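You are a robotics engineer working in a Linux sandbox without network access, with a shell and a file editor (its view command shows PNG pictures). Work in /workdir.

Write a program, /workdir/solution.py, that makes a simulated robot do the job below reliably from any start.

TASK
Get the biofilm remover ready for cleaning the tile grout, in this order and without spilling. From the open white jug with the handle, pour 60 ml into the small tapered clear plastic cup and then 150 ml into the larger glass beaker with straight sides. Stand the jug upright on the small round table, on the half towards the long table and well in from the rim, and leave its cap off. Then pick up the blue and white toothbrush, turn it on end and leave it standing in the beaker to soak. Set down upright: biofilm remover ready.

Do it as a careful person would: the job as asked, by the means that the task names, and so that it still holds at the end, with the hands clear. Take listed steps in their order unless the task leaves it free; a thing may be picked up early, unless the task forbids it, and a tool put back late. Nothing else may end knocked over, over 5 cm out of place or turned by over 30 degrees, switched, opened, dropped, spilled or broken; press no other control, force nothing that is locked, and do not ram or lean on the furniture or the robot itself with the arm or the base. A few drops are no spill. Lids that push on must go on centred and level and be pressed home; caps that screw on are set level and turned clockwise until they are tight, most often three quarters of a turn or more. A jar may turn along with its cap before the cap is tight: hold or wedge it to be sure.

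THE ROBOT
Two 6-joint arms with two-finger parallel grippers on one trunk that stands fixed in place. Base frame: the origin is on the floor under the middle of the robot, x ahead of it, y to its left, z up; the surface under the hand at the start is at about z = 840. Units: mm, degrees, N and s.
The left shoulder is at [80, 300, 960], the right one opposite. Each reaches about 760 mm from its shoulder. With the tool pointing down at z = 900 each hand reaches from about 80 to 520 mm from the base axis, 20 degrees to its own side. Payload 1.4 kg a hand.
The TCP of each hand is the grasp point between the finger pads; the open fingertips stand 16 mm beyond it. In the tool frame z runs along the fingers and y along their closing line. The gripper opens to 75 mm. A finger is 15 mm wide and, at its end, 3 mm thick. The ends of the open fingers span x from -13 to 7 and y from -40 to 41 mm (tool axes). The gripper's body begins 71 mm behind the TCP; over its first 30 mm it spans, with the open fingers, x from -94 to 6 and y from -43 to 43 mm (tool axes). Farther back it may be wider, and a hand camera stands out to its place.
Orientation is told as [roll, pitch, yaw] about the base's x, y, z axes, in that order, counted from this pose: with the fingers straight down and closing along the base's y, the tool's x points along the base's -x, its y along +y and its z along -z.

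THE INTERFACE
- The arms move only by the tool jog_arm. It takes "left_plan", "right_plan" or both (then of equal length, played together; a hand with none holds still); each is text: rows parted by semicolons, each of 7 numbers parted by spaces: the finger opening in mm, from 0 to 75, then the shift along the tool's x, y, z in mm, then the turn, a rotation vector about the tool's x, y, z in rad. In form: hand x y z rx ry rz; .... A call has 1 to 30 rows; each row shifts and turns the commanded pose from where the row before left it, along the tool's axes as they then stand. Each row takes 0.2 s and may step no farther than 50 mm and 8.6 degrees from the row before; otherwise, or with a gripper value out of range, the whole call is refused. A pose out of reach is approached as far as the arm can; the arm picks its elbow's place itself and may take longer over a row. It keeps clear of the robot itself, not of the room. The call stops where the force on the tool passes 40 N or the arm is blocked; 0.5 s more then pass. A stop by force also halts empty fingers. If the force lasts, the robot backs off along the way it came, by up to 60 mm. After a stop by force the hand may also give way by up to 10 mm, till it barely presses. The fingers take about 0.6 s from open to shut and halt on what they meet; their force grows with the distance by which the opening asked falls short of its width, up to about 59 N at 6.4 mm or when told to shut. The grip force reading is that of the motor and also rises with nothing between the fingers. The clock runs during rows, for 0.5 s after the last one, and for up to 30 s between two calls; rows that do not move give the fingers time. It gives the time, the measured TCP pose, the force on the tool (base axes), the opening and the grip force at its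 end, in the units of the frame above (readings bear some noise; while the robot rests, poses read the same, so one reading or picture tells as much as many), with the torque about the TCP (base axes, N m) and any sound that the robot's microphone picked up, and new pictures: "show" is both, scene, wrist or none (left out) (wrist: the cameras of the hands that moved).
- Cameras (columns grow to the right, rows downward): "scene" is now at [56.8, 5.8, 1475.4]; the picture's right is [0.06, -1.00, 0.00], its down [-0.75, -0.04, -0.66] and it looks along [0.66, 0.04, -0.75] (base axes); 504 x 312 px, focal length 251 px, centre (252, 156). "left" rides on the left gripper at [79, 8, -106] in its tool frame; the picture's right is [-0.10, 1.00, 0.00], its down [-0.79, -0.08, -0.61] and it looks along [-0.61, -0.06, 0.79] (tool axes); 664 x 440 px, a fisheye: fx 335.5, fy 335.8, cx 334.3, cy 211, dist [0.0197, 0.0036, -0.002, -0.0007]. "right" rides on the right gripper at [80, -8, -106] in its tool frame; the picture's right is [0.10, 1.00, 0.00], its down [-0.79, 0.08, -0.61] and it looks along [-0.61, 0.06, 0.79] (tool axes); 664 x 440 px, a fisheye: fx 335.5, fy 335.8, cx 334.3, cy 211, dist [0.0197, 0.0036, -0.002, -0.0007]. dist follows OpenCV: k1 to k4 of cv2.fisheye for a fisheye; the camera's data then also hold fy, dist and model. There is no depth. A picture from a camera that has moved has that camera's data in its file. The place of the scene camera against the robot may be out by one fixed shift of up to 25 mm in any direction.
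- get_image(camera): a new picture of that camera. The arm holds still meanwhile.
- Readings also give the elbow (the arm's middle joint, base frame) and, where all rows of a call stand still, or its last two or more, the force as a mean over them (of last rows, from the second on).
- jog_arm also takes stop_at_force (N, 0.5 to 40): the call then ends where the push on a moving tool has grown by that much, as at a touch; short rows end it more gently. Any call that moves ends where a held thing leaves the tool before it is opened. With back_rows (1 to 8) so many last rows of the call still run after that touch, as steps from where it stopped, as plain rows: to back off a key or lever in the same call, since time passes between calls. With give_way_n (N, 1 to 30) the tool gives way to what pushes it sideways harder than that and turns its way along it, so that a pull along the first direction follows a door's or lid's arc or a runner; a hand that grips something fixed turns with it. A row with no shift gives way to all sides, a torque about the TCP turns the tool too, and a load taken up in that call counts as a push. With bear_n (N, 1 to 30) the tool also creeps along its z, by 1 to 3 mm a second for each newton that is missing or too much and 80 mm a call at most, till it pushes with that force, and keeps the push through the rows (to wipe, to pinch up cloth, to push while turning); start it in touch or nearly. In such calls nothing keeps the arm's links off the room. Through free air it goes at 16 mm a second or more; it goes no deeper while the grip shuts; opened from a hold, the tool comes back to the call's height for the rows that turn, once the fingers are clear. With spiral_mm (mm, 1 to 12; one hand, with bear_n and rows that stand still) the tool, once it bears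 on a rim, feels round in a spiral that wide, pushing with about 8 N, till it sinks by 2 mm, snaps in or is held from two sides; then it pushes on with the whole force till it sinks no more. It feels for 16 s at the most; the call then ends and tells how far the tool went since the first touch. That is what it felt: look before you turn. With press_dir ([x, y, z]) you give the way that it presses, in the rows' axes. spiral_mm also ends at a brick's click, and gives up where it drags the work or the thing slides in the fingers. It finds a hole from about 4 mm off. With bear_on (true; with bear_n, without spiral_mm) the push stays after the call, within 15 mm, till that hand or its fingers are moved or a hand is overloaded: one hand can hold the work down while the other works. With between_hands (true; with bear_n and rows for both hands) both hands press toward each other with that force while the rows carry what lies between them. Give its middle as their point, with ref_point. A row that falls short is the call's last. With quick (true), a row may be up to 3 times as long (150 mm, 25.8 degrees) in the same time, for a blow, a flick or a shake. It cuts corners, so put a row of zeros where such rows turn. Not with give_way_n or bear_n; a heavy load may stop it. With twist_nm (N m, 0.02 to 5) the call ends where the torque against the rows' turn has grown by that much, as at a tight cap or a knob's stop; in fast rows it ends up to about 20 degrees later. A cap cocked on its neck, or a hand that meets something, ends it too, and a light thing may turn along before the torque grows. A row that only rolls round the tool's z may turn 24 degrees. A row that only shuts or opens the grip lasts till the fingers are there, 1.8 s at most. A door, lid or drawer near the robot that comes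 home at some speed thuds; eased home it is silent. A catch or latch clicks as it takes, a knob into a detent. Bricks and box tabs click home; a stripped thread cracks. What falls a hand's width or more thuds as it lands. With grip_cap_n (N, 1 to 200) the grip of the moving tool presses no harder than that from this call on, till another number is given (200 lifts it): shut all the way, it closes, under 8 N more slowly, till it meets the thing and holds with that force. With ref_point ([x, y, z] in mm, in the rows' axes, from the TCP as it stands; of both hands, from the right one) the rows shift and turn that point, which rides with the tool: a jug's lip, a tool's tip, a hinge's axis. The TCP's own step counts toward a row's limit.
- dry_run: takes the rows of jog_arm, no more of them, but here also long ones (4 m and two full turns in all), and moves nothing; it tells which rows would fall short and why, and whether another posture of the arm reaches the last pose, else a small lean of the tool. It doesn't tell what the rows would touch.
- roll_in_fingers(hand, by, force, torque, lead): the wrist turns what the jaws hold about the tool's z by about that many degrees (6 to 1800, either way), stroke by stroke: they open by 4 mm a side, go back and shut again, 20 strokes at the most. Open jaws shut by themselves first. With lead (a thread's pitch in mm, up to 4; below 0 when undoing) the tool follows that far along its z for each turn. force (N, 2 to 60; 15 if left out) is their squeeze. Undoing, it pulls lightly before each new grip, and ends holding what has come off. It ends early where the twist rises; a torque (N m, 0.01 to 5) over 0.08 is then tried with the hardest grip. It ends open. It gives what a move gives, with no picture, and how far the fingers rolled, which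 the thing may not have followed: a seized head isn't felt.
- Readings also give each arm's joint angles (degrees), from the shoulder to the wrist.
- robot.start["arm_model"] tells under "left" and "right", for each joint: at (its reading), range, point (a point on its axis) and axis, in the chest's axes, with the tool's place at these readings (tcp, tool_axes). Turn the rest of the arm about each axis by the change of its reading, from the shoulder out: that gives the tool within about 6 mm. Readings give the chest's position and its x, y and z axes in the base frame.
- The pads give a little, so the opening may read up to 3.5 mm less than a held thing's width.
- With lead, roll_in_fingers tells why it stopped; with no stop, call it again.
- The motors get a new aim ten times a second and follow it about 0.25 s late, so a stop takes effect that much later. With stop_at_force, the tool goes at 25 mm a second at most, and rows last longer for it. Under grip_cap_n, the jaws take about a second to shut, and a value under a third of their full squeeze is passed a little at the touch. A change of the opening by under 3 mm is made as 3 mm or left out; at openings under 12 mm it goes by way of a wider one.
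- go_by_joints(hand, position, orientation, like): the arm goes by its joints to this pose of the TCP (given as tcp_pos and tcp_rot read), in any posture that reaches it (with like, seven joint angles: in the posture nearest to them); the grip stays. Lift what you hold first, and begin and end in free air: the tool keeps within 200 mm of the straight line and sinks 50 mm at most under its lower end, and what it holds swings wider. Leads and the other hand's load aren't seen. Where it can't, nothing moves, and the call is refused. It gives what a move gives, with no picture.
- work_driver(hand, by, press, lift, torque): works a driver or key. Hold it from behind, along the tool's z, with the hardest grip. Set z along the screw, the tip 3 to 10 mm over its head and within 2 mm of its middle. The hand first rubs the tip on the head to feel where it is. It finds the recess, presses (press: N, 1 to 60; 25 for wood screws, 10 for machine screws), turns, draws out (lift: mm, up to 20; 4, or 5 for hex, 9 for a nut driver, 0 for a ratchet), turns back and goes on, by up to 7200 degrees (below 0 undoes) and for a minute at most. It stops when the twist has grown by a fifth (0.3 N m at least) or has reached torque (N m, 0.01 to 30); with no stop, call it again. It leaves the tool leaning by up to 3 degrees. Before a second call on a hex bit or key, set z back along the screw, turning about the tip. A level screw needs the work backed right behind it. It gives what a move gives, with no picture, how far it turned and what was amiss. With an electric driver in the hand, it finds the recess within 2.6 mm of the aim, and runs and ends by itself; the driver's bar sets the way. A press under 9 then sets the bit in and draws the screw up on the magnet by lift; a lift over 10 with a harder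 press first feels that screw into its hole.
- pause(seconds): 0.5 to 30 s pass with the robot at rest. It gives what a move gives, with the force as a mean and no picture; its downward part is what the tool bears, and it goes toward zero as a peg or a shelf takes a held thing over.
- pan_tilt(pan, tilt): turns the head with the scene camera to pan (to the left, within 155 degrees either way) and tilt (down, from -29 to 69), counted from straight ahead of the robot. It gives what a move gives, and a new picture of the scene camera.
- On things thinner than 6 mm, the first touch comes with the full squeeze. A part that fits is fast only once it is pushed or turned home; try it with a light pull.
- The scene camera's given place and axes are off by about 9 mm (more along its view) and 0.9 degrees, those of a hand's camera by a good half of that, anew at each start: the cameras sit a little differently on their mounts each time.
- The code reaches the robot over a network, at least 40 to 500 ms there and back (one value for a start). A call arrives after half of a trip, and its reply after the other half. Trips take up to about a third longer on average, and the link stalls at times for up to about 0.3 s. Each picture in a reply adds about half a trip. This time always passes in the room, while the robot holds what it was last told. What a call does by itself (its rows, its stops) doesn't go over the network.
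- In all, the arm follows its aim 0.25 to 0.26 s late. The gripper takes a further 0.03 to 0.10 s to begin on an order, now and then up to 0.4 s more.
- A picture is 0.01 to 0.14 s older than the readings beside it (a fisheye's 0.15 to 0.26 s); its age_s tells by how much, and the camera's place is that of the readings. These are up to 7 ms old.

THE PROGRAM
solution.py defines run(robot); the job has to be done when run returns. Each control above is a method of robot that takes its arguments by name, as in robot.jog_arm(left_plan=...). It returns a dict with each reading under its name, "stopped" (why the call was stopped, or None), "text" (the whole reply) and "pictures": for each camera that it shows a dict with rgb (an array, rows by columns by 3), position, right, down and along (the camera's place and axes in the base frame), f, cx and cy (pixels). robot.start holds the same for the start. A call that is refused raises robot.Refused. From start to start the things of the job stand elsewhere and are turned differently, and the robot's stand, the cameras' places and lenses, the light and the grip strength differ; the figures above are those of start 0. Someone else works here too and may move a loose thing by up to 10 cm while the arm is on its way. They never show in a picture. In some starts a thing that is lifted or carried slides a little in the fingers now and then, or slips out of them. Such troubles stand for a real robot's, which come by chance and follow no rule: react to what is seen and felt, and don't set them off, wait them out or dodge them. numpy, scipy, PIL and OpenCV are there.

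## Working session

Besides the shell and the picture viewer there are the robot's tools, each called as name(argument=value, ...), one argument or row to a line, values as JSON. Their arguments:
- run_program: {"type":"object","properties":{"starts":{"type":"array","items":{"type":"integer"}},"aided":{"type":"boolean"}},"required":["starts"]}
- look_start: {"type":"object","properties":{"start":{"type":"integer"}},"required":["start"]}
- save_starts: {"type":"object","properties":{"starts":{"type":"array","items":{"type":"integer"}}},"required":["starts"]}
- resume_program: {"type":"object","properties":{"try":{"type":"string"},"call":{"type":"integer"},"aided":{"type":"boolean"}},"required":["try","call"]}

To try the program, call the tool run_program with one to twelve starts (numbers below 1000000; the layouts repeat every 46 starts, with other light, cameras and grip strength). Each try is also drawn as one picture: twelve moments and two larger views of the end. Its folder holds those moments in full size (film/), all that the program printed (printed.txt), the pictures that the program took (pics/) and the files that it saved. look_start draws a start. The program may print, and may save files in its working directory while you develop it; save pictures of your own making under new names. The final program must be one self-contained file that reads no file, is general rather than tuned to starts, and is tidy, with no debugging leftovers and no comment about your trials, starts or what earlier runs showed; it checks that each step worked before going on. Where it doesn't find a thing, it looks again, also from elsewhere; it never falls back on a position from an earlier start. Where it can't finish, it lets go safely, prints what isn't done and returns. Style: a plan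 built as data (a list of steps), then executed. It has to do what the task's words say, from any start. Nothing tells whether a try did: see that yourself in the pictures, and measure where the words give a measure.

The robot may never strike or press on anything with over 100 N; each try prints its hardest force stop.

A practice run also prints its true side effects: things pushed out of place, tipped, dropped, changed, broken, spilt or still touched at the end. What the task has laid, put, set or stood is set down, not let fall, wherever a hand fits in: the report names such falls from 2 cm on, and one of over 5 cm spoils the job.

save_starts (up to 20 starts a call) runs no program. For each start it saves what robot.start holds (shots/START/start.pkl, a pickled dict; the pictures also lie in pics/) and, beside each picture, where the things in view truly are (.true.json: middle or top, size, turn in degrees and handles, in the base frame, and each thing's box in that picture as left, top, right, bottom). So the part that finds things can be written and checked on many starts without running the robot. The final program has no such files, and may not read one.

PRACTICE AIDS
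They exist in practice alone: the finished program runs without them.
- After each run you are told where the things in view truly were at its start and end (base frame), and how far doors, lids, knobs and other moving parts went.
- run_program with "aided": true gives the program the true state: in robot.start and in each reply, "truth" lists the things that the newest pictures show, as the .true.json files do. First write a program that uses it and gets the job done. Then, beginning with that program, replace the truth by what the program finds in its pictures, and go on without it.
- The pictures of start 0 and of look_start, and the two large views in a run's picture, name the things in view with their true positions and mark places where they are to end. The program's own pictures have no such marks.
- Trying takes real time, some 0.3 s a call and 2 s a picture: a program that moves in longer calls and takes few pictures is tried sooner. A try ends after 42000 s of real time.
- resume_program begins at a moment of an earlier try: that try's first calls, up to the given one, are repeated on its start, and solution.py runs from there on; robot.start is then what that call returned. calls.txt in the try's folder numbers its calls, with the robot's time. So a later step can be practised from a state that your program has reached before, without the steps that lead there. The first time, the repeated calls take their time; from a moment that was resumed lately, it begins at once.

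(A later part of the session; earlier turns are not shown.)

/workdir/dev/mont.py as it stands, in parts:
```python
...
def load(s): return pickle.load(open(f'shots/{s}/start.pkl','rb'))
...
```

View /workdir/dev/m1.png

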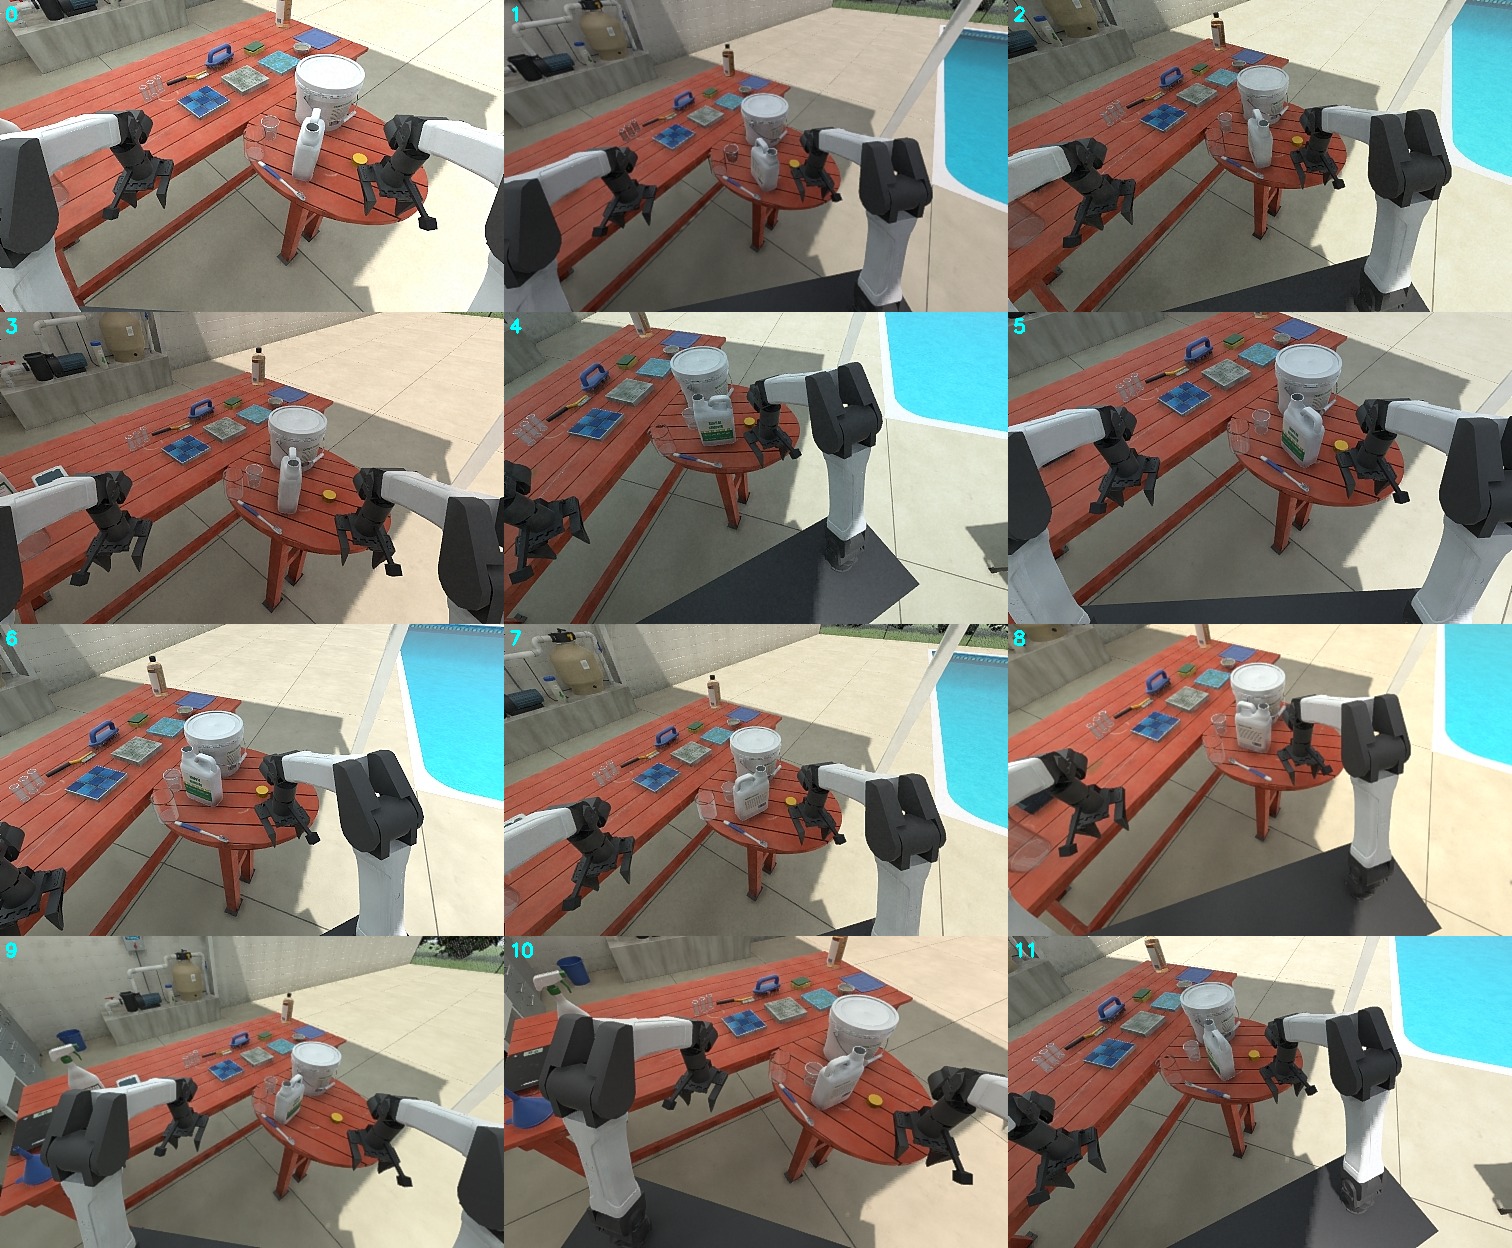

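View /workdir/dev/z.png

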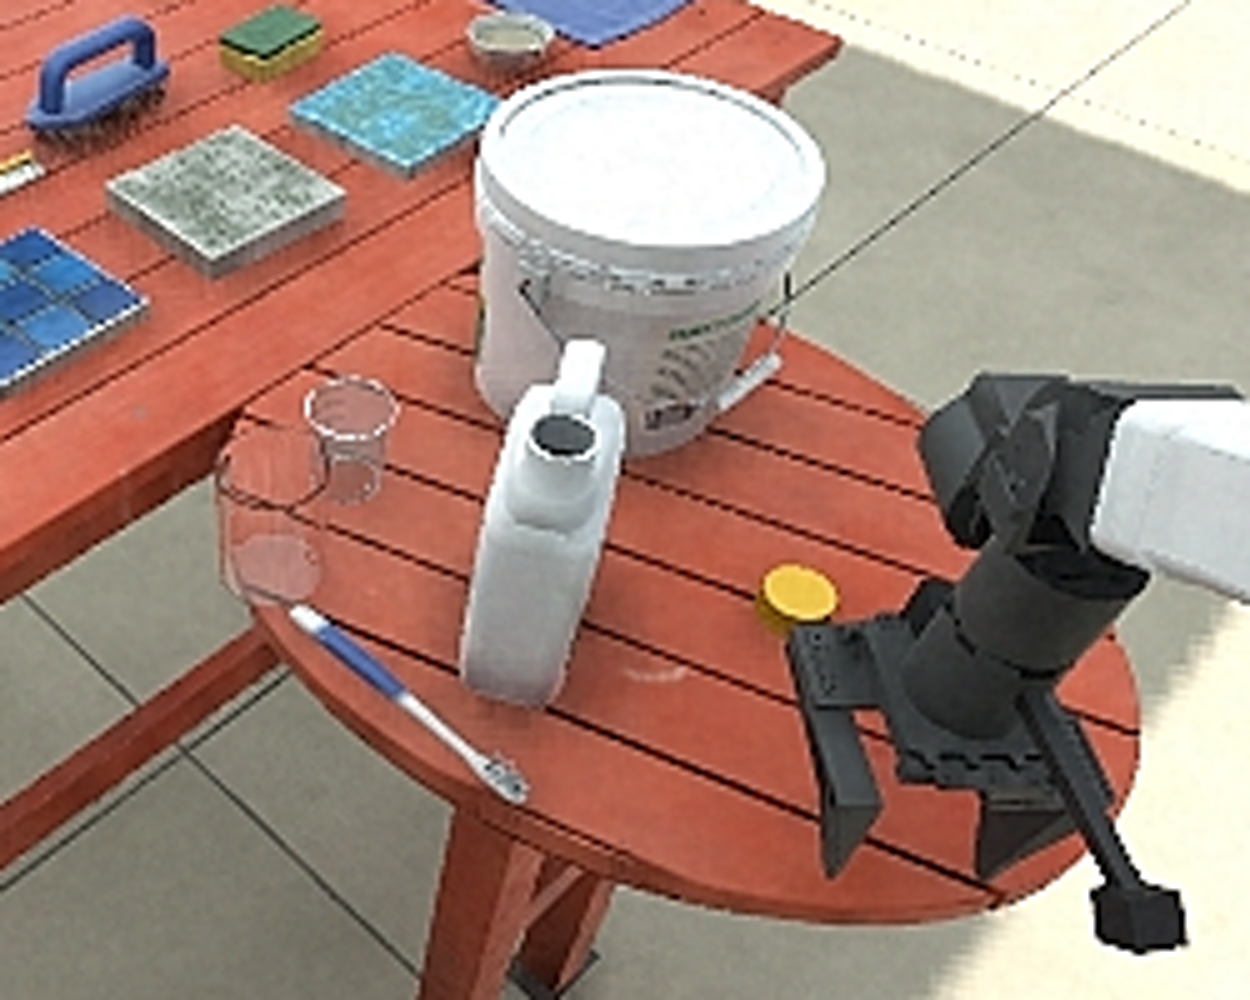

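```bash
cd /workdir; python3 - <<'E'
import pickle,cv2,json,numpy as np
im=cv2.imread('runs/002_start1/pics/000_scene.png')
cv2.imwrite('dev/z.png',cv2.resize(im,None,fx=3,fy=3,interpolation=cv2.INTER_CUBIC))
names={}
for s in range(60):
    for c in ['scene','left','right']:
        for t in json.load(open(f'shots/{s}/pics/000_{c}.true.json'))['things']:
            names.setdefault(t['name'],set()).add((tuple(t.get('size',())),tuple(t.get('foot_top_z',()))))
for k,v in names.items(): print(k,v)
for s in range(0,60,3):
    d=pickle.load(open(f'shots/{s}/start.pkl','rb'))
    p=d['pictures']
    print(s,d['chest position'],p['scene']['position'],p['scene']['f'],p['scene']['cx'],p['scene']['cy'],p['scene']['rgb'].shape,[ (p[h]['f'],p[h]['cx'],p[h]['cy'],p[h]['rgb'].shape) for h in ['left','right']],p['right']['dist'], d['right_tcp_pos'])
for s in range(12):
    th={t['name']:t for t in json.load(open(f'shots/{s}/pics/000_scene.true.json'))['things']}
    for n in ['biofilm remover jug','toothbrush']:
        j=th[n]; a=np.radians(j['yaw']); d=np.array(j['handles'][0])-j['centre']
        print(n, j['yaw'], np.round([d[0]*np.cos(a)+d[1]*np.sin(a),-d[0]*np.sin(a)+d[1]*np.cos(a),d[2]],1),end=' ')
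    print()
E
```

```text
biofilm remover jug {((127.0, 64.0, 196.0), (840.0, 1035.0))}
dosing cup {((60.0, 60.0, 68.0), (840.0, 908.0))}
lab beaker {((75.0, 71.0, 95.0), (840.0, 935.0))}
round table end {((400.0, 280.0), ())}
toothbrush {((190.0, 15.0, 17.0), (840.0, 857.0))}
jug cap {((44.0, 44.0, 22.0), (840.0, 861.0))}
stirring rod {((250.0, 7.0, 7.0), (840.0, 847.0))}
measuring jug {((173.0, 120.0, 145.0), (840.0, 985.0))}
pail handle {((), ())}
meter hood {((), ())}
tablet pail {((221.0, 215.0, 180.0), (840.0, 1020.0))}
turbidity meter {((100.0, 170.0, 36.0), (840.0, 876.0))}
pail lid {((219.0, 216.0, 22.0), (1004.0, 1026.0))}
funnel {((135.0, 115.0, 125.0), (840.0, 965.0))}
0 [0.0, -0.1, 960.1] [  56.8    5.8 1475.4] 250.7 252.0 156.0 (312, 504, 3) [(335.5, 334.3, 211.0, (440, 664, 3)), (335.5, 334.3, 211.0, (440, 664, 3))] [ 0.0197  0.0036 -0.002  -0.0007] [397.1, -300.9, 884.7]
3 [-0.2, -0.0, 960.0] [  68.6   -3.5 1493.3] 249.6 252.0 156.0 (312, 504, 3) [(335.5, 334.3, 211.0, (440, 664, 3)), (335.5, 334.3, 211.0, (440, 664, 3))] [ 0.0197  0.0036 -0.002  -0.0007] [398.2, -300.6, 884.4]
6 [-0.2, 0.1, 959.8] [  57.1  -45.3 1489.5] 247.6 252.0 156.0 (312, 504, 3) [(335.5, 334.3, 211.0, (440, 664, 3)), (335.5, 334.3, 211.0, (440, 664, 3))] [ 0.0197  0.0036 -0.002  -0.0007] [397.4, -299.6, 885.1]
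9 [0.0, 0.1, 959.9] [  64.5   14.8 1487.8] 188.3 252.0 156.0 (312, 504, 3) [(335.5, 334.3, 211.0, (440, 664, 3)), (335.5, 334.3, 211.0, (440, 664, 3))] [ 0.0197  0.0036 -0.002  -0.0007] [397.2, -301.6, 884.3]
12 [0.1, 0.2, 959.7] [  55.2   -8.4 1473.4] 227.3 252.0 156.0 (312, 504, 3) [(335.5, 334.3, 211.0, (440, 664, 3)), (335.5, 334.3, 211.0, (440, 664, 3))] [ 0.0197  0.0036 -0.002  -0.0007] [397.3, -300.8, 884.3]
15 [-0.0, 0.0, 960.0] [  54.5  -34.6 1479.9] 259.6 252.0 156.0 (312, 504, 3) [(335.5, 334.3, 211.0, (440, 664, 3)), (335.5, 334.3, 211.0, (440, 664, 3))] [ 0.0197  0.0036 -0.002  -0.0007] [397.3, -298.7, 884.9]
18 [0.0, 0.0, 959.8] [  55.9  -18.1 1476. ] 242.9 252.0 156.0 (312, 504, 3) [(335.5, 334.3, 211.0, (440, 664, 3)), (335.5, 334.3, 211.0, (440, 664, 3))] [ 0.0197  0.0036 -0.002  -0.0007] [397.4, -299.6, 885.5]
21 [-0.0, -0.0, 960.0] [  49.7  -25.3 1470.4] 250.9 252.0 156.0 (312, 504, 3) [(335.5, 334.3, 211.0, (440, 664, 3)), (335.5, 334.3, 211.0, (440, 664, 3))] [ 0.0197  0.0036 -0.002  -0.0007] [397.5, -301.1, 884.3]
24 [0.1, -0.0, 959.9] [  43.8  -27.4 1464.8] 221.2 252.0 156.0 (312, 504, 3) [(335.5, 334.3, 211.0, (440, 664, 3)), (335.5, 334.3, 211.0, (440, 664, 3))] [ 0.0197  0.0036 -0.002  -0.0007] [399.8, -301.4, 889.2]
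27 [0.1, 0.0, 960.1] [  58.5   25.  1481.4] 244.4 252.0 156.0 (312, 504, 3) [(335.5, 334.3, 211.0, (440, 664, 3)), (335.5, 334.3, 211.0, (440, 664, 3))] [ 0.0197  0.0036 -0.002  -0.0007] [399.5, -300.0, 885.8]
30 [-0.1, 0.1, 960.1] [  49.9   19.1 1469. ] 253.2 252.0 156.0 (312, 504, 3) [(335.5, 334.3, 211.0, (440, 664, 3)), (335.5, 334.3, 211.0, (440, 664, 3))] [ 0.0197  0.0036 -0.002  -0.0007] [397.3, -300.5, 884.8]
33 [0.0, -0.0, 960.0] [  50.7  -16.2 1469.4] 187.1 252.0 156.0 (312, 504, 3) [(335.5, 334.3, 211.0, (440, 664, 3)), (335.5, 334.3, 211.0, (440, 664, 3))] [ 0.0197  0.0036 -0.002  -0.0007] [397.7, -302.2, 884.5]
36 [-0.3, -0.1, 960.1] [ 5.9700e+01 -9.0000e-01  1.4791e+03] 210.2 252.0 156.0 (312, 504, 3) [(335.5, 334.3, 211.0, (440, 664, 3)), (335.5, 334.3, 211.0, (440, 664, 3))] [ 0.0197  0.0036 -0.002  -0.0007] [398.0, -300.9, 884.4]
39 [0.1, 0.0, 960.0] [  56.2  -52.2 1493.5] 214.5 252.0 156.0 (312, 504, 3) [(335.5, 334.3, 211.0, (440, 664, 3)), (335.5, 334.3, 211.0, (440, 664, 3))] [ 0.0197  0.0036 -0.002  -0.0007] [393.5, -297.8, 884.0]
42 [0.2, 0.1, 959.9] [  64.8  -14.1 1488.2] 225.7 252.0 156.0 (312, 504, 3) [(335.5, 334.3, 211.0, (440, 664, 3)), (335.5, 334.3, 211.0, (440, 664, 3))] [ 0.0197  0.0036 -0.002  -0.0007] [397.0, -297.5, 884.4]
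45 [-0.1, -0.1, 959.9] [  55.1  -17.6 1474.9] 238.4 252.0 156.0 (312, 504, 3) [(335.5, 334.3, 211.0, (440, 664, 3)), (335.5, 334.3, 211.0, (440, 664, 3))] [ 0.0197  0.0036 -0.002  -0.0007] [397.8, -300.6, 884.8]
48 [0.0, -0.0, 960.1] [  48.   -30.2 1470.1] 219.2 252.0 156.0 (312, 504, 3) [(335.5, 334.3, 211.0, (440, 664, 3)), (335.5, 334.3, 211.0, (440, 664, 3))] [ 0.0197  0.0036 -0.002  -0.0007] [396.8, -297.8, 884.4]
51 [-0.1, 0.0, 960.0] [  63.4    6.1 1484.6] 256.9 252.0 156.0 (312, 504, 3) [(335.5, 334.3, 211.0, (440, 664, 3)), (335.5, 334.3, 211.0, (440, 664, 3))] [ 0.0197  0.0036 -0.002  -0.0007] [396.8, -302.0, 884.2]
54 [-0.0, 0.0, 959.9] [  52.8  -22.6 1473.3] 218.0 252.0 156.0 (312, 504, 3) [(335.5, 334.3, 211.0, (440, 664, 3)), (335.5, 334.3, 211.0, (440, 664, 3))] [ 0.0197  0.0036 -0.002  -0.0007] [397.9, -299.5, 884.3]
57 [-0.1, -0.1, 960.0] [  70.3  -18.7 1499.6] 241.8 252.0 156.0 (312, 504, 3) [(335.5, 334.3, 211.0, (440, 664, 3)), (335.5, 334.3, 211.0, (440, 664, 3))] [ 0.0197  0.0036 -0.002  -0.0007] [398.1, -300.7, 884.9]
biofilm remover jug -16.0 [27.9  0.7 84. ] toothbrush -135.0 [-37.5   0.7  -4. ] 
biofilm remover jug 18.0 [28.5  0.2 84. ] toothbrush -135.0 [-37.5   0.7  -4. ] 
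biofilm remover jug 3.0 [28.  -0.5 84. ] toothbrush -135.0 [-37.5  -0.7  -4. ] 
biofilm remover jug -8.0 [27.3 -0.2 84. ] toothbrush -135.0 [-37.5   0.7  -4. ] 
biofilm remover jug -109.0 [27.8 -1.  84. ] toothbrush -135.0 [-37.5  -0.7  -4. ] 
biofilm remover jug -150.0 [27.8  0.1 84. ] toothbrush -136.0 [-37.5   0.1  -4. ] 
biofilm remover jug -141.0 [28.4  0.1 84. ] toothbrush -135.0 [-37.5  -0.7  -4. ] 
biofilm remover jug 110.0 [28.8  0.2 84. ] toothbrush -137.0 [-38.2   0.1  -4. ] 
biofilm remover jug 50.0 [28.3 -1.1 84. ] toothbrush 40.0 [-37.6   0.3  -4. ] 
biofilm remover jug -35.0 [28.   0.1 84. ] toothbrush -135.0 [-37.5  -0.7  -4. ] 
biofilm remover jug 133.0 [28.3 -0.4 84. ] toothbrush -135.0 [-38.2   0.   -4. ] 
biofilm remover jug -173.0 [28.2 -0.4 84. ] toothbrush 43.0 [-37.5   0.8  -4. ] 
```

View /workdir/dev/z.png

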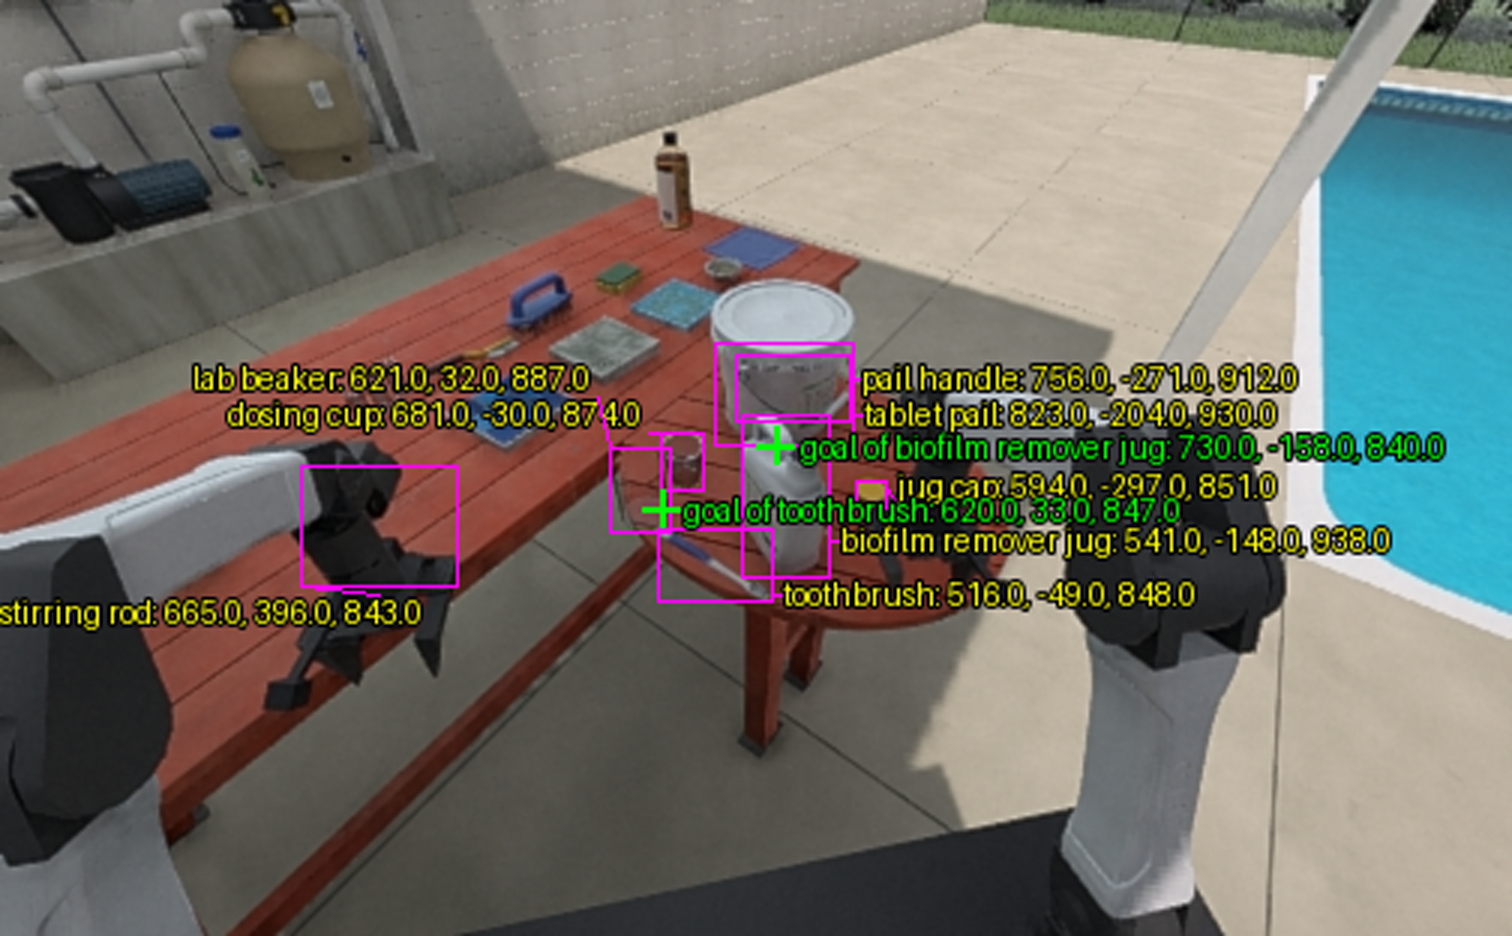

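```bash
cd /workdir; cat > dev/kin.py <<'E'
import math
import numpy as np
import cv2
from scipy.spatial.transform import Rotation as Rot

R_DOWN = np.diag([-1.0, 1.0, -1.0])
def rx(a): a=math.radians(a); c,s=math.cos(a),math.sin(a); return np.array([[1,0,0],[0,c,-s],[0,s,c]])
def ry(a): a=math.radians(a); c,s=math.cos(a),math.sin(a); return np.array([[c,0,s],[0,1,0],[-s,0,c]])
def rz(a): a=math.radians(a); c,s=math.cos(a),math.sin(a); return np.array([[c,-s,0],[s,c,0],[0,0,1]])
def rpy_to_R(r): return rz(r[2])@ry(r[1])@rx(r[0])@R_DOWN
def R_to_rpy(R): return Rot.from_matrix(R@R_DOWN).as_euler('xyz',degrees=True)
def tool_R(az,down,roll=0):
    """fingers point along azimuth az, `down` degrees below level, rolled about themselves"""
    return rz(az)@ry(down-90)@R_DOWN@rz(roll)
BASE={'left':np.array([60.,300.,960.]),'right':np.array([60.,-300.,960.])}
L1,L2,OFF,L3,WX,WZ=264.0,252.2,13.77,74.0,44.0,166.3
LO=np.array([-148,-88,2,-88,-88,-118.]);HI=np.array([148,118,175,88,88,118.])
def fk(hand,q):
    """q: yaw(left +), shoulder, elbow, wrist pitch, wrist yaw, roll (about tool z)"""
    Y=rz(q[0]); s=BASE[hand]+Y@[20,0,0]
    e=s+Y@ry(q[1])@[0,0,L1]; w=e+Y@ry(q[1]+q[2]-OFF)@[0,0,L2]
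    A=Y@ry(q[1]+q[2]+q[3]); W=w+A@[0,0,L3]
    R=A@rx(q[4])@rz(q[5])
    return W+R@[WX,0,WZ],R,(s,e,w,W)
def ik(hand,p,R):
    W=np.asarray(p,float)-R@[WX,0,WZ]-BASE[hand]
    q1=math.degrees(math.atan2(W[1],W[0])); M=rz(-q1)@R
    q5=math.degrees(math.asin(max(-1,min(1,-M[1,2])))); S=math.degrees(math.atan2(M[0,2],M[2,2]))
    if S<-60: S+=360
    q6=math.degrees(math.atan2(M[1,0],M[1,1]))
    r=math.hypot(W[0],W[1])-20-L3*math.sin(math.radians(S)); z=W[2]-L3*math.cos(math.radians(S))
    d=math.hypot(r,z); c=(d*d-L1*L1-L2*L2)/(2*L1*L2)
    b=math.acos(max(-1,min(1,c)))
    q2=math.degrees(math.atan2(r,z)-math.atan2(L2*math.sin(b),L1+L2*math.cos(b))); q3=math.degrees(b)+OFF
    q=np.array([q1,q2,q3,S-q2-q3,q5,q6])
    return q,L1+L2-d
def q_of(hand,j):
    sg=1 if hand=='right' else -1
    return np.array([sg*j[0],j[1],j[3],j[4],sg*(j[5]-90),sg*j[6]])
def margin(hand,p,R):
    q,sl=ik(hand,p,R)
    return min(np.min(q-LO),np.min(HI-q)),sl
E
cat > dev/t.py <<'E'
from kin import *
import pickle
for s in range(4):
    d=pickle.load(open(f'../shots/{s}/start.pkl','rb'))
    for h in ['left','right']:
        q=q_of(h,d[h+'_joint angles']); p,R,_=fk(h,q)
        print(np.round(p-d[h+'_tcp_pos'],1),np.round(R_to_rpy(R)-d[h+'_tcp_rot'],1),np.round(ik(h,d[h+'_tcp_pos'],rpy_to_R(d[h+'_tcp_rot']))[0]-q,1))
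E
cd dev; python3 t.py
python3 - <<'E'
import json,numpy as np
def uv(p,c): d=np.array(p[:2])-c; return np.round([(-d[0]+d[1])*.7071,(d[0]+d[1])*.7071]).astype(int)
for s in range(46):
    th={}
    for c in ['scene','left','right']:
        for t in json.load(open(f'../shots/{s}/pics/000_{c}.true.json'))['things']: th.setdefault(t['name'],t)
    b=np.array(th['lab beaker']['centre'][:2]); c=b-[-10,289]
    cup=np.array(th['dosing cup']['centre'][:2])
    print(s,c,'jug',uv(th['biofilm remover jug']['centre'],c),int(th['biofilm remover jug']['yaw']),'cup',uv(cup,c),'tb',uv(th['toothbrush']['centre'],c),int(th['toothbrush']['yaw']),'dR %d dL %d'%(np.hypot(*(cup-[60,-300])),np.hypot(*(cup-[60,300]))),'cup-beaker %d'%np.hypot(*(cup-b)))
E
```

```text
[ 0.2  0.1 -0.1] [-0. -0. -0.] [-0.  -0.1  0.1 -0.  -0.  -0. ]
[-0.  -0.3 -0.3] [-0. -0. -0.] [ 0.  -0.  -0.1  0.1  0.   0. ]
[-0.  -0.2  0.3] [ 0.  0. -0.] [ 0.   0.   0.  -0.1  0.   0. ]
[-0.2 -0.  -0. ] [-0.  0. -0.] [ 0.   0.  -0.1  0.  -0.   0. ]
[-0.1  0.4 -0.2] [-0. -0. -0.] [-0.1  0.  -0.1  0.1 -0.  -0.1]
[0.1 0.1 0. ] [-0.  -0.1  0.1] [-0.   0.1 -0.1  0.1  0.   0.1]
[0.2 0.1 0.1] [ 0. -0.  0.] [-0.  -0.   0.1 -0.  -0.  -0. ]
[-0.3 -0.5 -0.1] [-0.   0.1 -0. ] [ 0.1 -0.   0.  -0.1 -0.   0.1]
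0 [ 631. -257.] jug [129  54] -16 cup [118 223] tb [228  66] -135 dR 704 dL 718 cup-beaker 96
1 [ 631. -257.] jug [141  13] 18 cup [125 196] tb [228  66] -135 dR 677 dL 703 cup-beaker 86
2 [ 666. -293.] jug [142  42] 3 cup [ 83 249] tb [228  66] -135 dR 762 dL 806 cup-beaker 138
3 [ 702. -257.] jug [104  45] -8 cup [124 183] tb [228  66] -135 dR 731 dL 763 cup-beaker 88
4 [ 666. -293.] jug [109  33] -109 cup [ 66 161] tb [228  66] -135 dR 693 dL 799 cup-beaker 149
5 [ 631. -257.] jug [103  37] -150 cup [104 200] tb [200  21] -136 dR 689 dL 724 cup-beaker 107
6 [ 666. -293.] jug [ 89 130] -141 cup [ 88 257] tb [228  66] -135 dR 767 dL 804 cup-beaker 136
7 [ 631. -257.] jug [107  64] 110 cup [100 175] tb [214  26] -137 dR 667 dL 721 cup-beaker 113
8 [ 631. -328.] jug [ 83 100] 50 cup [ 69 270] tb [205  54] 40 dR 743 dL 811 cup-beaker 159
9 [ 666. -222.] jug [139  97] -35 cup [ 93 258] tb [228  66] -135 dR 793 dL 773 cup-beaker 133
10 [ 631. -187.] jug [113  30] 133 cup [124 121] tb [228  66] -135 dR 636 dL 649 cup-beaker 116
11 [ 702. -257.] jug [103  40] -173 cup [ 80 182] tb [221  45] 43 dR 749 dL 805 cup-beaker 132
12 [ 631. -257.] jug [155  28] -147 cup [ 69 173] tb [228  66] -135 dR 678 dL 750 cup-beaker 144
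13 [ 666. -293.] jug [123  85] 45 cup [109 240] tb [206  52] 35 dR 743 dL 779 cup-beaker 111
14 [ 666. -293.] jug [90 67] -95 cup [ 84 217] tb [228  66] -135 dR 733 dL 796 cup-beaker 128
15 [ 666. -293.] jug [135  76] -79 cup [ 98 218] tb [228  66] -135 dR 728 dL 783 cup-beaker 115
16 [ 631. -328.] jug [70 40] 40 cup [104 190] tb [176  53] 49 dR 657 dL 758 cup-beaker 107
17 [ 631. -257.] jug [77 25] 43 cup [ 85 185] tb [178   3] 46 dR 683 dL 738 cup-beaker 127
18 [ 631. -257.] jug [108  -2] -137 cup [ 59 173] tb [228  66] -135 dR 683 dL 760 cup-beaker 154
19 [ 631. -187.] jug [117  11] -161 cup [ 64 209] tb [228  66] -135 dR 739 dL 734 cup-beaker 147
20 [ 631. -257.] jug [141  39] -150 cup [ 75 215] tb [228  66] -135 dR 714 dL 756 cup-beaker 137
21 [ 631. -257.] jug [104  29] -120 cup [ 96 182] tb [194   4] 58 dR 676 dL 727 cup-beaker 116
22 [ 631. -328.] jug [99 21] -40 cup [ 77 179] tb [203  28] -144 dR 660 dL 783 cup-beaker 135
23 [ 631. -257.] jug [74 69] -150 cup [103 225] tb [202  35] -114 dR 712 dL 732 cup-beaker 111
24 [ 631. -257.] jug [123  -3] 119 cup [ 91 187] tb [228  66] -135 dR 682 dL 733 cup-beaker 121
25 [ 631. -187.] jug [124  34] 67 cup [115 167] tb [221  34] 49 dR 683 dL 672 cup-beaker 101
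26 [ 631. -257.] jug [ 93 139] -91 cup [109 277] tb [218  41] -138 dR 758 dL 746 cup-beaker 129
27 [ 631. -187.] jug [95 37] 65 cup [ 76 223] tb [211  36] 29 dR 749 dL 728 cup-beaker 137
28 [ 631. -257.] jug [118  53] -73 cup [ 63 169] tb [228  66] -135 dR 678 dL 756 cup-beaker 151
29 [ 702. -257.] jug [108  28] 138 cup [113 194] tb [228  66] -135 dR 745 dL 777 cup-beaker 98
30 [ 631. -257.] jug [119  86] 149 cup [103 281] tb [228  66] -135 dR 764 dL 753 cup-beaker 137
31 [ 631. -257.] jug [163   8] 57 cup [121 149] tb [228  66] -135 dR 635 dL 695 cup-beaker 102
32 [ 666. -293.] jug [122  28] -168 cup [ 74 218] tb [228  66] -135 dR 739 dL 806 cup-beaker 138
33 [ 631. -257.] jug [95 78] -88 cup [ 75 255] tb [228  66] -135 dR 750 dL 769 cup-beaker 148
34 [ 631. -257.] jug [129  16] 102 cup [106 286] tb [177 117] -36 dR 767 dL 752 cup-beaker 137
35 [ 631. -187.] jug [83 47] -134 cup [105 196] tb [197 -38] -140 dR 713 dL 691 cup-beaker 106
36 [ 666. -293.] jug [105  65] -46 cup [118 271] tb [213  21] 38 dR 767 dL 781 cup-beaker 118
37 [ 666. -222.] jug [90 26] -158 cup [ 87 202] tb [210  46] 59 dR 742 dL 757 cup-beaker 124
38 [ 631. -328.] jug [119  28] -173 cup [127 185] tb [223  37] 50 dR 641 dL 734 cup-beaker 85
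39 [ 631. -257.] jug [99 41] -12 cup [ 74 250] tb [228  66] -135 dR 747 dL 769 cup-beaker 147
40 [ 631. -187.] jug [137  14] -125 cup [100 178] tb [228  66] -135 dR 698 dL 689 cup-beaker 112
41 [ 702. -257.] jug [129  31] 136 cup [112 144] tb [228  66] -135 dR 701 dL 763 cup-beaker 112
42 [ 666. -293.] jug [107 101] 152 cup [ 73 226] tb [151   3] -42 dR 746 dL 809 cup-beaker 141
43 [ 666. -293.] jug [106  37] -128 cup [121 175] tb [200  -1] -148 dR 679 dL 749 cup-beaker 93
44 [ 631. -257.] jug [103  52] 18 cup [119 273] tb [228  66] -135 dR 751 dL 735 cup-beaker 119
45 [ 666. -222.] jug [75 16] -139 cup [ 81 163] tb [202  47] -145 dR 709 dL 750 cup-beaker 134
```

```bash
cd /workdir; cat > dev/lib.py <<'E'
import pickle, json
class Bot:
    def __init__(s, robot):
        s.r = robot; s.last = robot.start; s.log=[]
        s.cmd = {h: s.pose(h) for h in ('left','right')}
        s.grip = {h: 75.0 for h in ('left','right')}
    def pose(s,h): return np.array(s.last[h+'_tcp_pos'],float), rpy_to_R(s.last[h+'_tcp_rot'])
    def rows(s,h,poses,grip):
        p,R = s.cmd[h]; out=[]
        for i,(p2,R2) in enumerate(poses):
            d=R.T@(p2-p); w=Rot.from_matrix(R.T@R2).as_rotvec()
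            out.append('%.1f %.3f %.3f %.3f %.5f %.5f %.5f'%(grip,*d,*w)); p,R=p2,R2
        return ';'.join(out)
    def line(s,h,p2,R2,mm=30,deg=6,n=None):
        p,R=s.cmd[h]; p2=np.asarray(p2,float); w=Rot.from_matrix(R.T@R2).as_rotvec()
        n=n or max(1,math.ceil(np.linalg.norm(p2-p)/mm),math.ceil(math.degrees(np.linalg.norm(w))/deg))
        return [(p+(p2-p)*k/n,R@Rot.from_rotvec(w*k/n).as_matrix()) for k in range(1,n+1)]
    def jline(s,h,p2,R2,mm=30,deg=6):
        q0=ik(h,*s.cmd[h])[0]; q1=ik(h,p2,R2)[0]
        n=1
        while True:
            P=[s.cmd[h]]+[fk(h,q0+(q1-q0)*k/n)[:2] for k in range(1,n)]+[(np.asarray(p2,float),R2)]
            if all(np.linalg.norm(a[0]-b[0])<=mm and math.degrees(Rot.from_matrix(a[1].T@b[1]).magnitude())<=deg for a,b in zip(P,P[1:])): return P[1:]
            n+=1
    def play(s,h,poses,grip=None,**kw):
        if grip is not None: s.grip[h]=grip
        show=kw.pop('show',None)
        for i in range(0,len(poses),30):
            part=poses[i:i+30]
            k=dict(kw)
            if show and i+30>=len(poses): k['show']=show
            s.last=s.r.jog_arm(**{h+'_plan':s.rows(h,part,s.grip[h])},**k)
            s.cmd[h]=part[-1]
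            if s.last['stopped']: print('STOPPED',s.last['stopped']); break
        s.report(h)
        return s.last
    def report(s,h):
        p,R=s.pose(h); pc,Rc=s.cmd[h]
        print('t=%.1f %s'%(s.last['time_s'],h),p,'err',np.round(p-pc,1),'rot err',np.round(Rot.from_matrix(R@Rc.T).as_rotvec(degrees=True),1),'dq',np.round(ik(h,p,R)[0]-ik(h,pc,Rc)[0],1),'F',s.last[h+'_force'],'M',s.last[h+'_moment'],'w',s.last[h+'_width'],s.last[h+'_finger_force'])
    def go(s,h,p,R,grip=None,mm=30,deg=6,**kw): return s.play(h,s.line(h,p,R,mm,deg),grip,**kw)
    def jgo(s,h,p,R,grip=None,mm=30,deg=6,**kw): return s.play(h,s.jline(h,p,R,mm,deg),grip,**kw)
    def hold(s,h,n=3,grip=None,**kw): return s.play(h,[s.cmd[h]]*n,grip,**kw)
    def img(s,c):
        r=s.r.get_image(camera=c); s.log.append(r); return r
def things(r): return {t['name']:t for t in r['truth']} if isinstance(r.get('truth'),list) else r.get('truth')
E
cat > dev/build.sh <<'E'
#!/bin/bash
cd /workdir; cat dev/kin.py dev/lib.py dev/$1 > solution.py
E
chmod +x dev/build.sh
cat > dev/e1.py <<'E'
def run(robot):
    b=Bot(robot)
    print(robot.start.get('truth'))
    r=robot.pan_tilt(pan=-10,tilt=45); print(r['text'])
    p,R=b.cmd['right']
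    b.hold('right',2)
    b.hold('right',2)
    b.go('right',p+[0,0,150],R)
    b.hold('right',2)
    b.hold('right',2)
    b.jgo('right',[420,-230,1100],tool_R(25,45),show='both'); print(b.last['text']); print(b.last.get('truth'))
    b.hold('right',2)
    b.jgo('right',[420,-300,1000],tool_R(45,15),show='wrist')
    b.jgo('right',[560,-200,1130],tool_R(25,50),show='wrist')
    p,R=b.cmd['left']
    b.go('left',p+[0,0,150],R)
    b.jgo('left',[540,120,1020],tool_R(-45,45),show='wrist')
    b.jgo('left',[600,120,1000],tool_R(-50,15),show='wrist')
    b.jgo('left',[620,130,965],tool_R(-60,35),show='both')
    b.jgo('left',[600,130,950],tool_R(-60,10,90),show='both')
    r=robot.get_image(camera='left'); print(r['text'], r.keys())
    print(robot.pause(seconds=1)['text'])
E
dev/build.sh e1.py
```

```text
(no output)
```

run_program(
  starts=[0],
  aided=true,
)

```text
start 0: the program ran to its end; ended at 29 s after 17 calls; force stops 0; side effects: none; picture: runs/005_start0/film.png
truly, at the start (base frame, mm): biofilm remover jug middle [578.0, -127.0, 938.0], turned -16.0 degrees; dosing cup middle [705.0, -16.0, 874.0], turned 128.0 degrees; lab beaker middle [621.0, 32.0, 887.0], turned 135.0 degrees; round table end top [730.0, -158.0, 840.0], turned 135.0 degrees; toothbrush middle [516.0, -49.0, 848.0], turned -135.0 degrees; jug cap middle [594.0, -297.0, 851.0], turned 135.0 degrees; stirring rod middle [665.0, 396.0, 843.0], turned 143.0 degrees; measuring jug middle [403.0, 615.0, 912.0], turned 155.0 degrees; pail handle middle [756.0, -271.0, 912.0], turned to -0.0 degrees (shut 0.0, open 251.0); meter hood middle [625.0, 639.0, 904.0], turned to -0.0 degrees (shut 0.0, open 105.0); tablet pail middle [823.0, -204.0, 930.0], turned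 135.0 degrees
truly, at the end (base frame, mm): biofilm remover jug middle [578.0, -127.0, 938.0], turned -16.0 degrees; dosing cup middle [705.0, -16.0, 874.0], turned 128.0 degrees; lab beaker middle [621.0, 32.0, 887.0], turned 135.0 degrees; round table end top [730.0, -158.0, 840.0], turned 135.0 degrees; toothbrush middle [516.0, -49.0, 848.0], turned -135.0 degrees; jug cap middle [594.0, -297.0, 851.0], turned 135.0 degrees; pail lid middle [823.0, -204.0, 1015.0], turned 135.0 degrees; stirring rod middle [665.0, 396.0, 843.0], turned 143.0 degrees; pail handle middle [756.0, -271.0, 912.0], turned to -0.0 degrees (shut 0.0, open 251.0); tablet pail middle [823.0, -204.0, 930.0], turned 135.0 degrees; tile sample middle [884.0, 247.0, 849.0], turned 137.0 degrees
truly, parts that move: pail handle turns from 0 (shut) to 251 (open) degrees: -0 at the start, -0 to -0 on the way, -0 at the end; meter hood turns from 0 (shut) to 105 (open) degrees: -0 at the start, -0 to -0 on the way, -0 at the end
0, 105.0]}, {'name': 'pail lid', 'centre': [823.0, -204.0, 1015.0], 'size': [219.0, 216.0, 22.0], 'yaw': 135.0, 'tilt': 0, 'foot_top_z': [1004.0, 1026.0]}, {'name': 'tablet pail', 'centre': [823.0, -204.0, 930.0], 'size': [221.0, 215.0, 180.0], 'yaw': 135.0, 'tilt': 0, 'foot_top_z': [840.0, 1020.0]}]
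t=10.1 right [ 419.6 -231.  1074.7] err [ -0.4  -1.  -25.3] rot err [-0.2  0.4 -0.7] dq [ 0.1 -1.4  7.  -5.3  0.6  0.5] F [1.8, -0.4, 1.4] M [0.01, 0.05, -0.03] w 75.0 0.0
t=12.1 right [ 420.9 -299.8  977.4] err [  0.9   0.2 -22.6] rot err [-0.3 -0.3 -0.3] dq [ 0.2  2.3  3.9 -6.8  0.5  0.3] F [-0.3, -0.6, 3.0] M [0.04, 0.13, -0.07] w 75.0 0.0
t=15.3 right [ 558.8 -200.3 1101.3] err [ -1.2  -0.3 -28.7] rot err [-0.2  0.5  0.1] dq [ 0.  -0.6  5.7 -4.6  0.1 -0.2] F [-2.0, -0.8, -1.5] M [0.04, -0.1, 0.11] w 75.0 0.0
t=16.9 left [ 392.4  300.8 1004. ] err [ -1.4   0.1 -34. ] rot err [-0.1  0.5  0.1] dq [ 0.1 -2.4 11.6 -8.7  0.1 -0. ] F [-1.4, -0.4, -3.2] M [0.01, -0.03, 0.05] w 75.0 0.1
t=19.7 left [539.3 122.6 994.2] err [ -0.7   2.6 -25.8] rot err [ 0.1 -0.1  0.5] dq [ 0.2 -0.9  7.1 -6.4 -0.3 -0.2] F [0.5, -0.6, 0.8] M [0.01, 0.11, 0.03] w 75.0 0.1
t=21.7 left [599.2 119.3 976.8] err [ -0.8  -0.7 -23.2] rot err [ 0.3 -1.  -0. ] dq [-0.2  1.6  3.7 -6.  -0.3  0.5] F [3.2, -2.0, 2.1] M [0.03, 0.1, 0.01] w 75.0 0.1
t=23.1 left [617.4 129.1 936.9] err [ -2.6  -0.9 -28.1] rot err [-0.1 -0.4  0.1] dq [-0.1 -0.9  8.3 -8.  -0.1 -0.3] F [-9.0, 0.1, -1.9] M [0.01, 0.0, 0.08] w 75.0 0.0
t=26.9 left [599.1 128.5 912.3] err [ -0.9  -1.5 -37.7] rot err [-0.2  1.1  0.1] dq [-0.2  5.7  0.7 -5.8 -0.2 -0.6] F [7.2, -1.2, -3.8] M [-0.05, 0.15, 0.01] w 75.0 0.1
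taken dict_keys(['stopped', 'text', 'taken', 'truth', 'pictures'])
time_s: 28.7
left_tcp_pos: [598.6, 128.6, 912.1]
left_tcp_rot: [79.5, -1.0, -149.9]
left_force: [3.5, -1.1, -1.8]
left_mean force: [3.48, -1.22, -2.19]
left_moment: [0.0, 0.1, 0.07]
left_width: 75.0
left_finger_force: 0.0
left_joint angles: [7.0, 40.7, 0.0, 113.9, -47.4, 38.2, -102.6]
left_elbow: [250.9, 276.9, 1159.8]
right_tcp_pos: [559.4, -199.7, 1108.8]
right_tcp_rot: [-0.4, -40.7, 25.4]
right_force: [-1.6, -0.2, -1.2]
right_mean force: [-1.51, -0.54, -0.62]
right_moment: [0.01, -0.06, 0.06]
right_width: 75.0
right_finger_force: 0.1
right_joint angles: [9.1, 43.8, 0.0, 17.7, 78.8, 79.9, -12.5]
right_elbow: [260.0, -268.0, 1151.1]
chest position: [0.0, -0.1, 960.1]
chest axes: [[1.0, 0.0, 0.0], [0.0, 1.0, 0.0], [0.0, 0.0, 1.0]]
head pan, tilt: [-10.0, 44.9]
```

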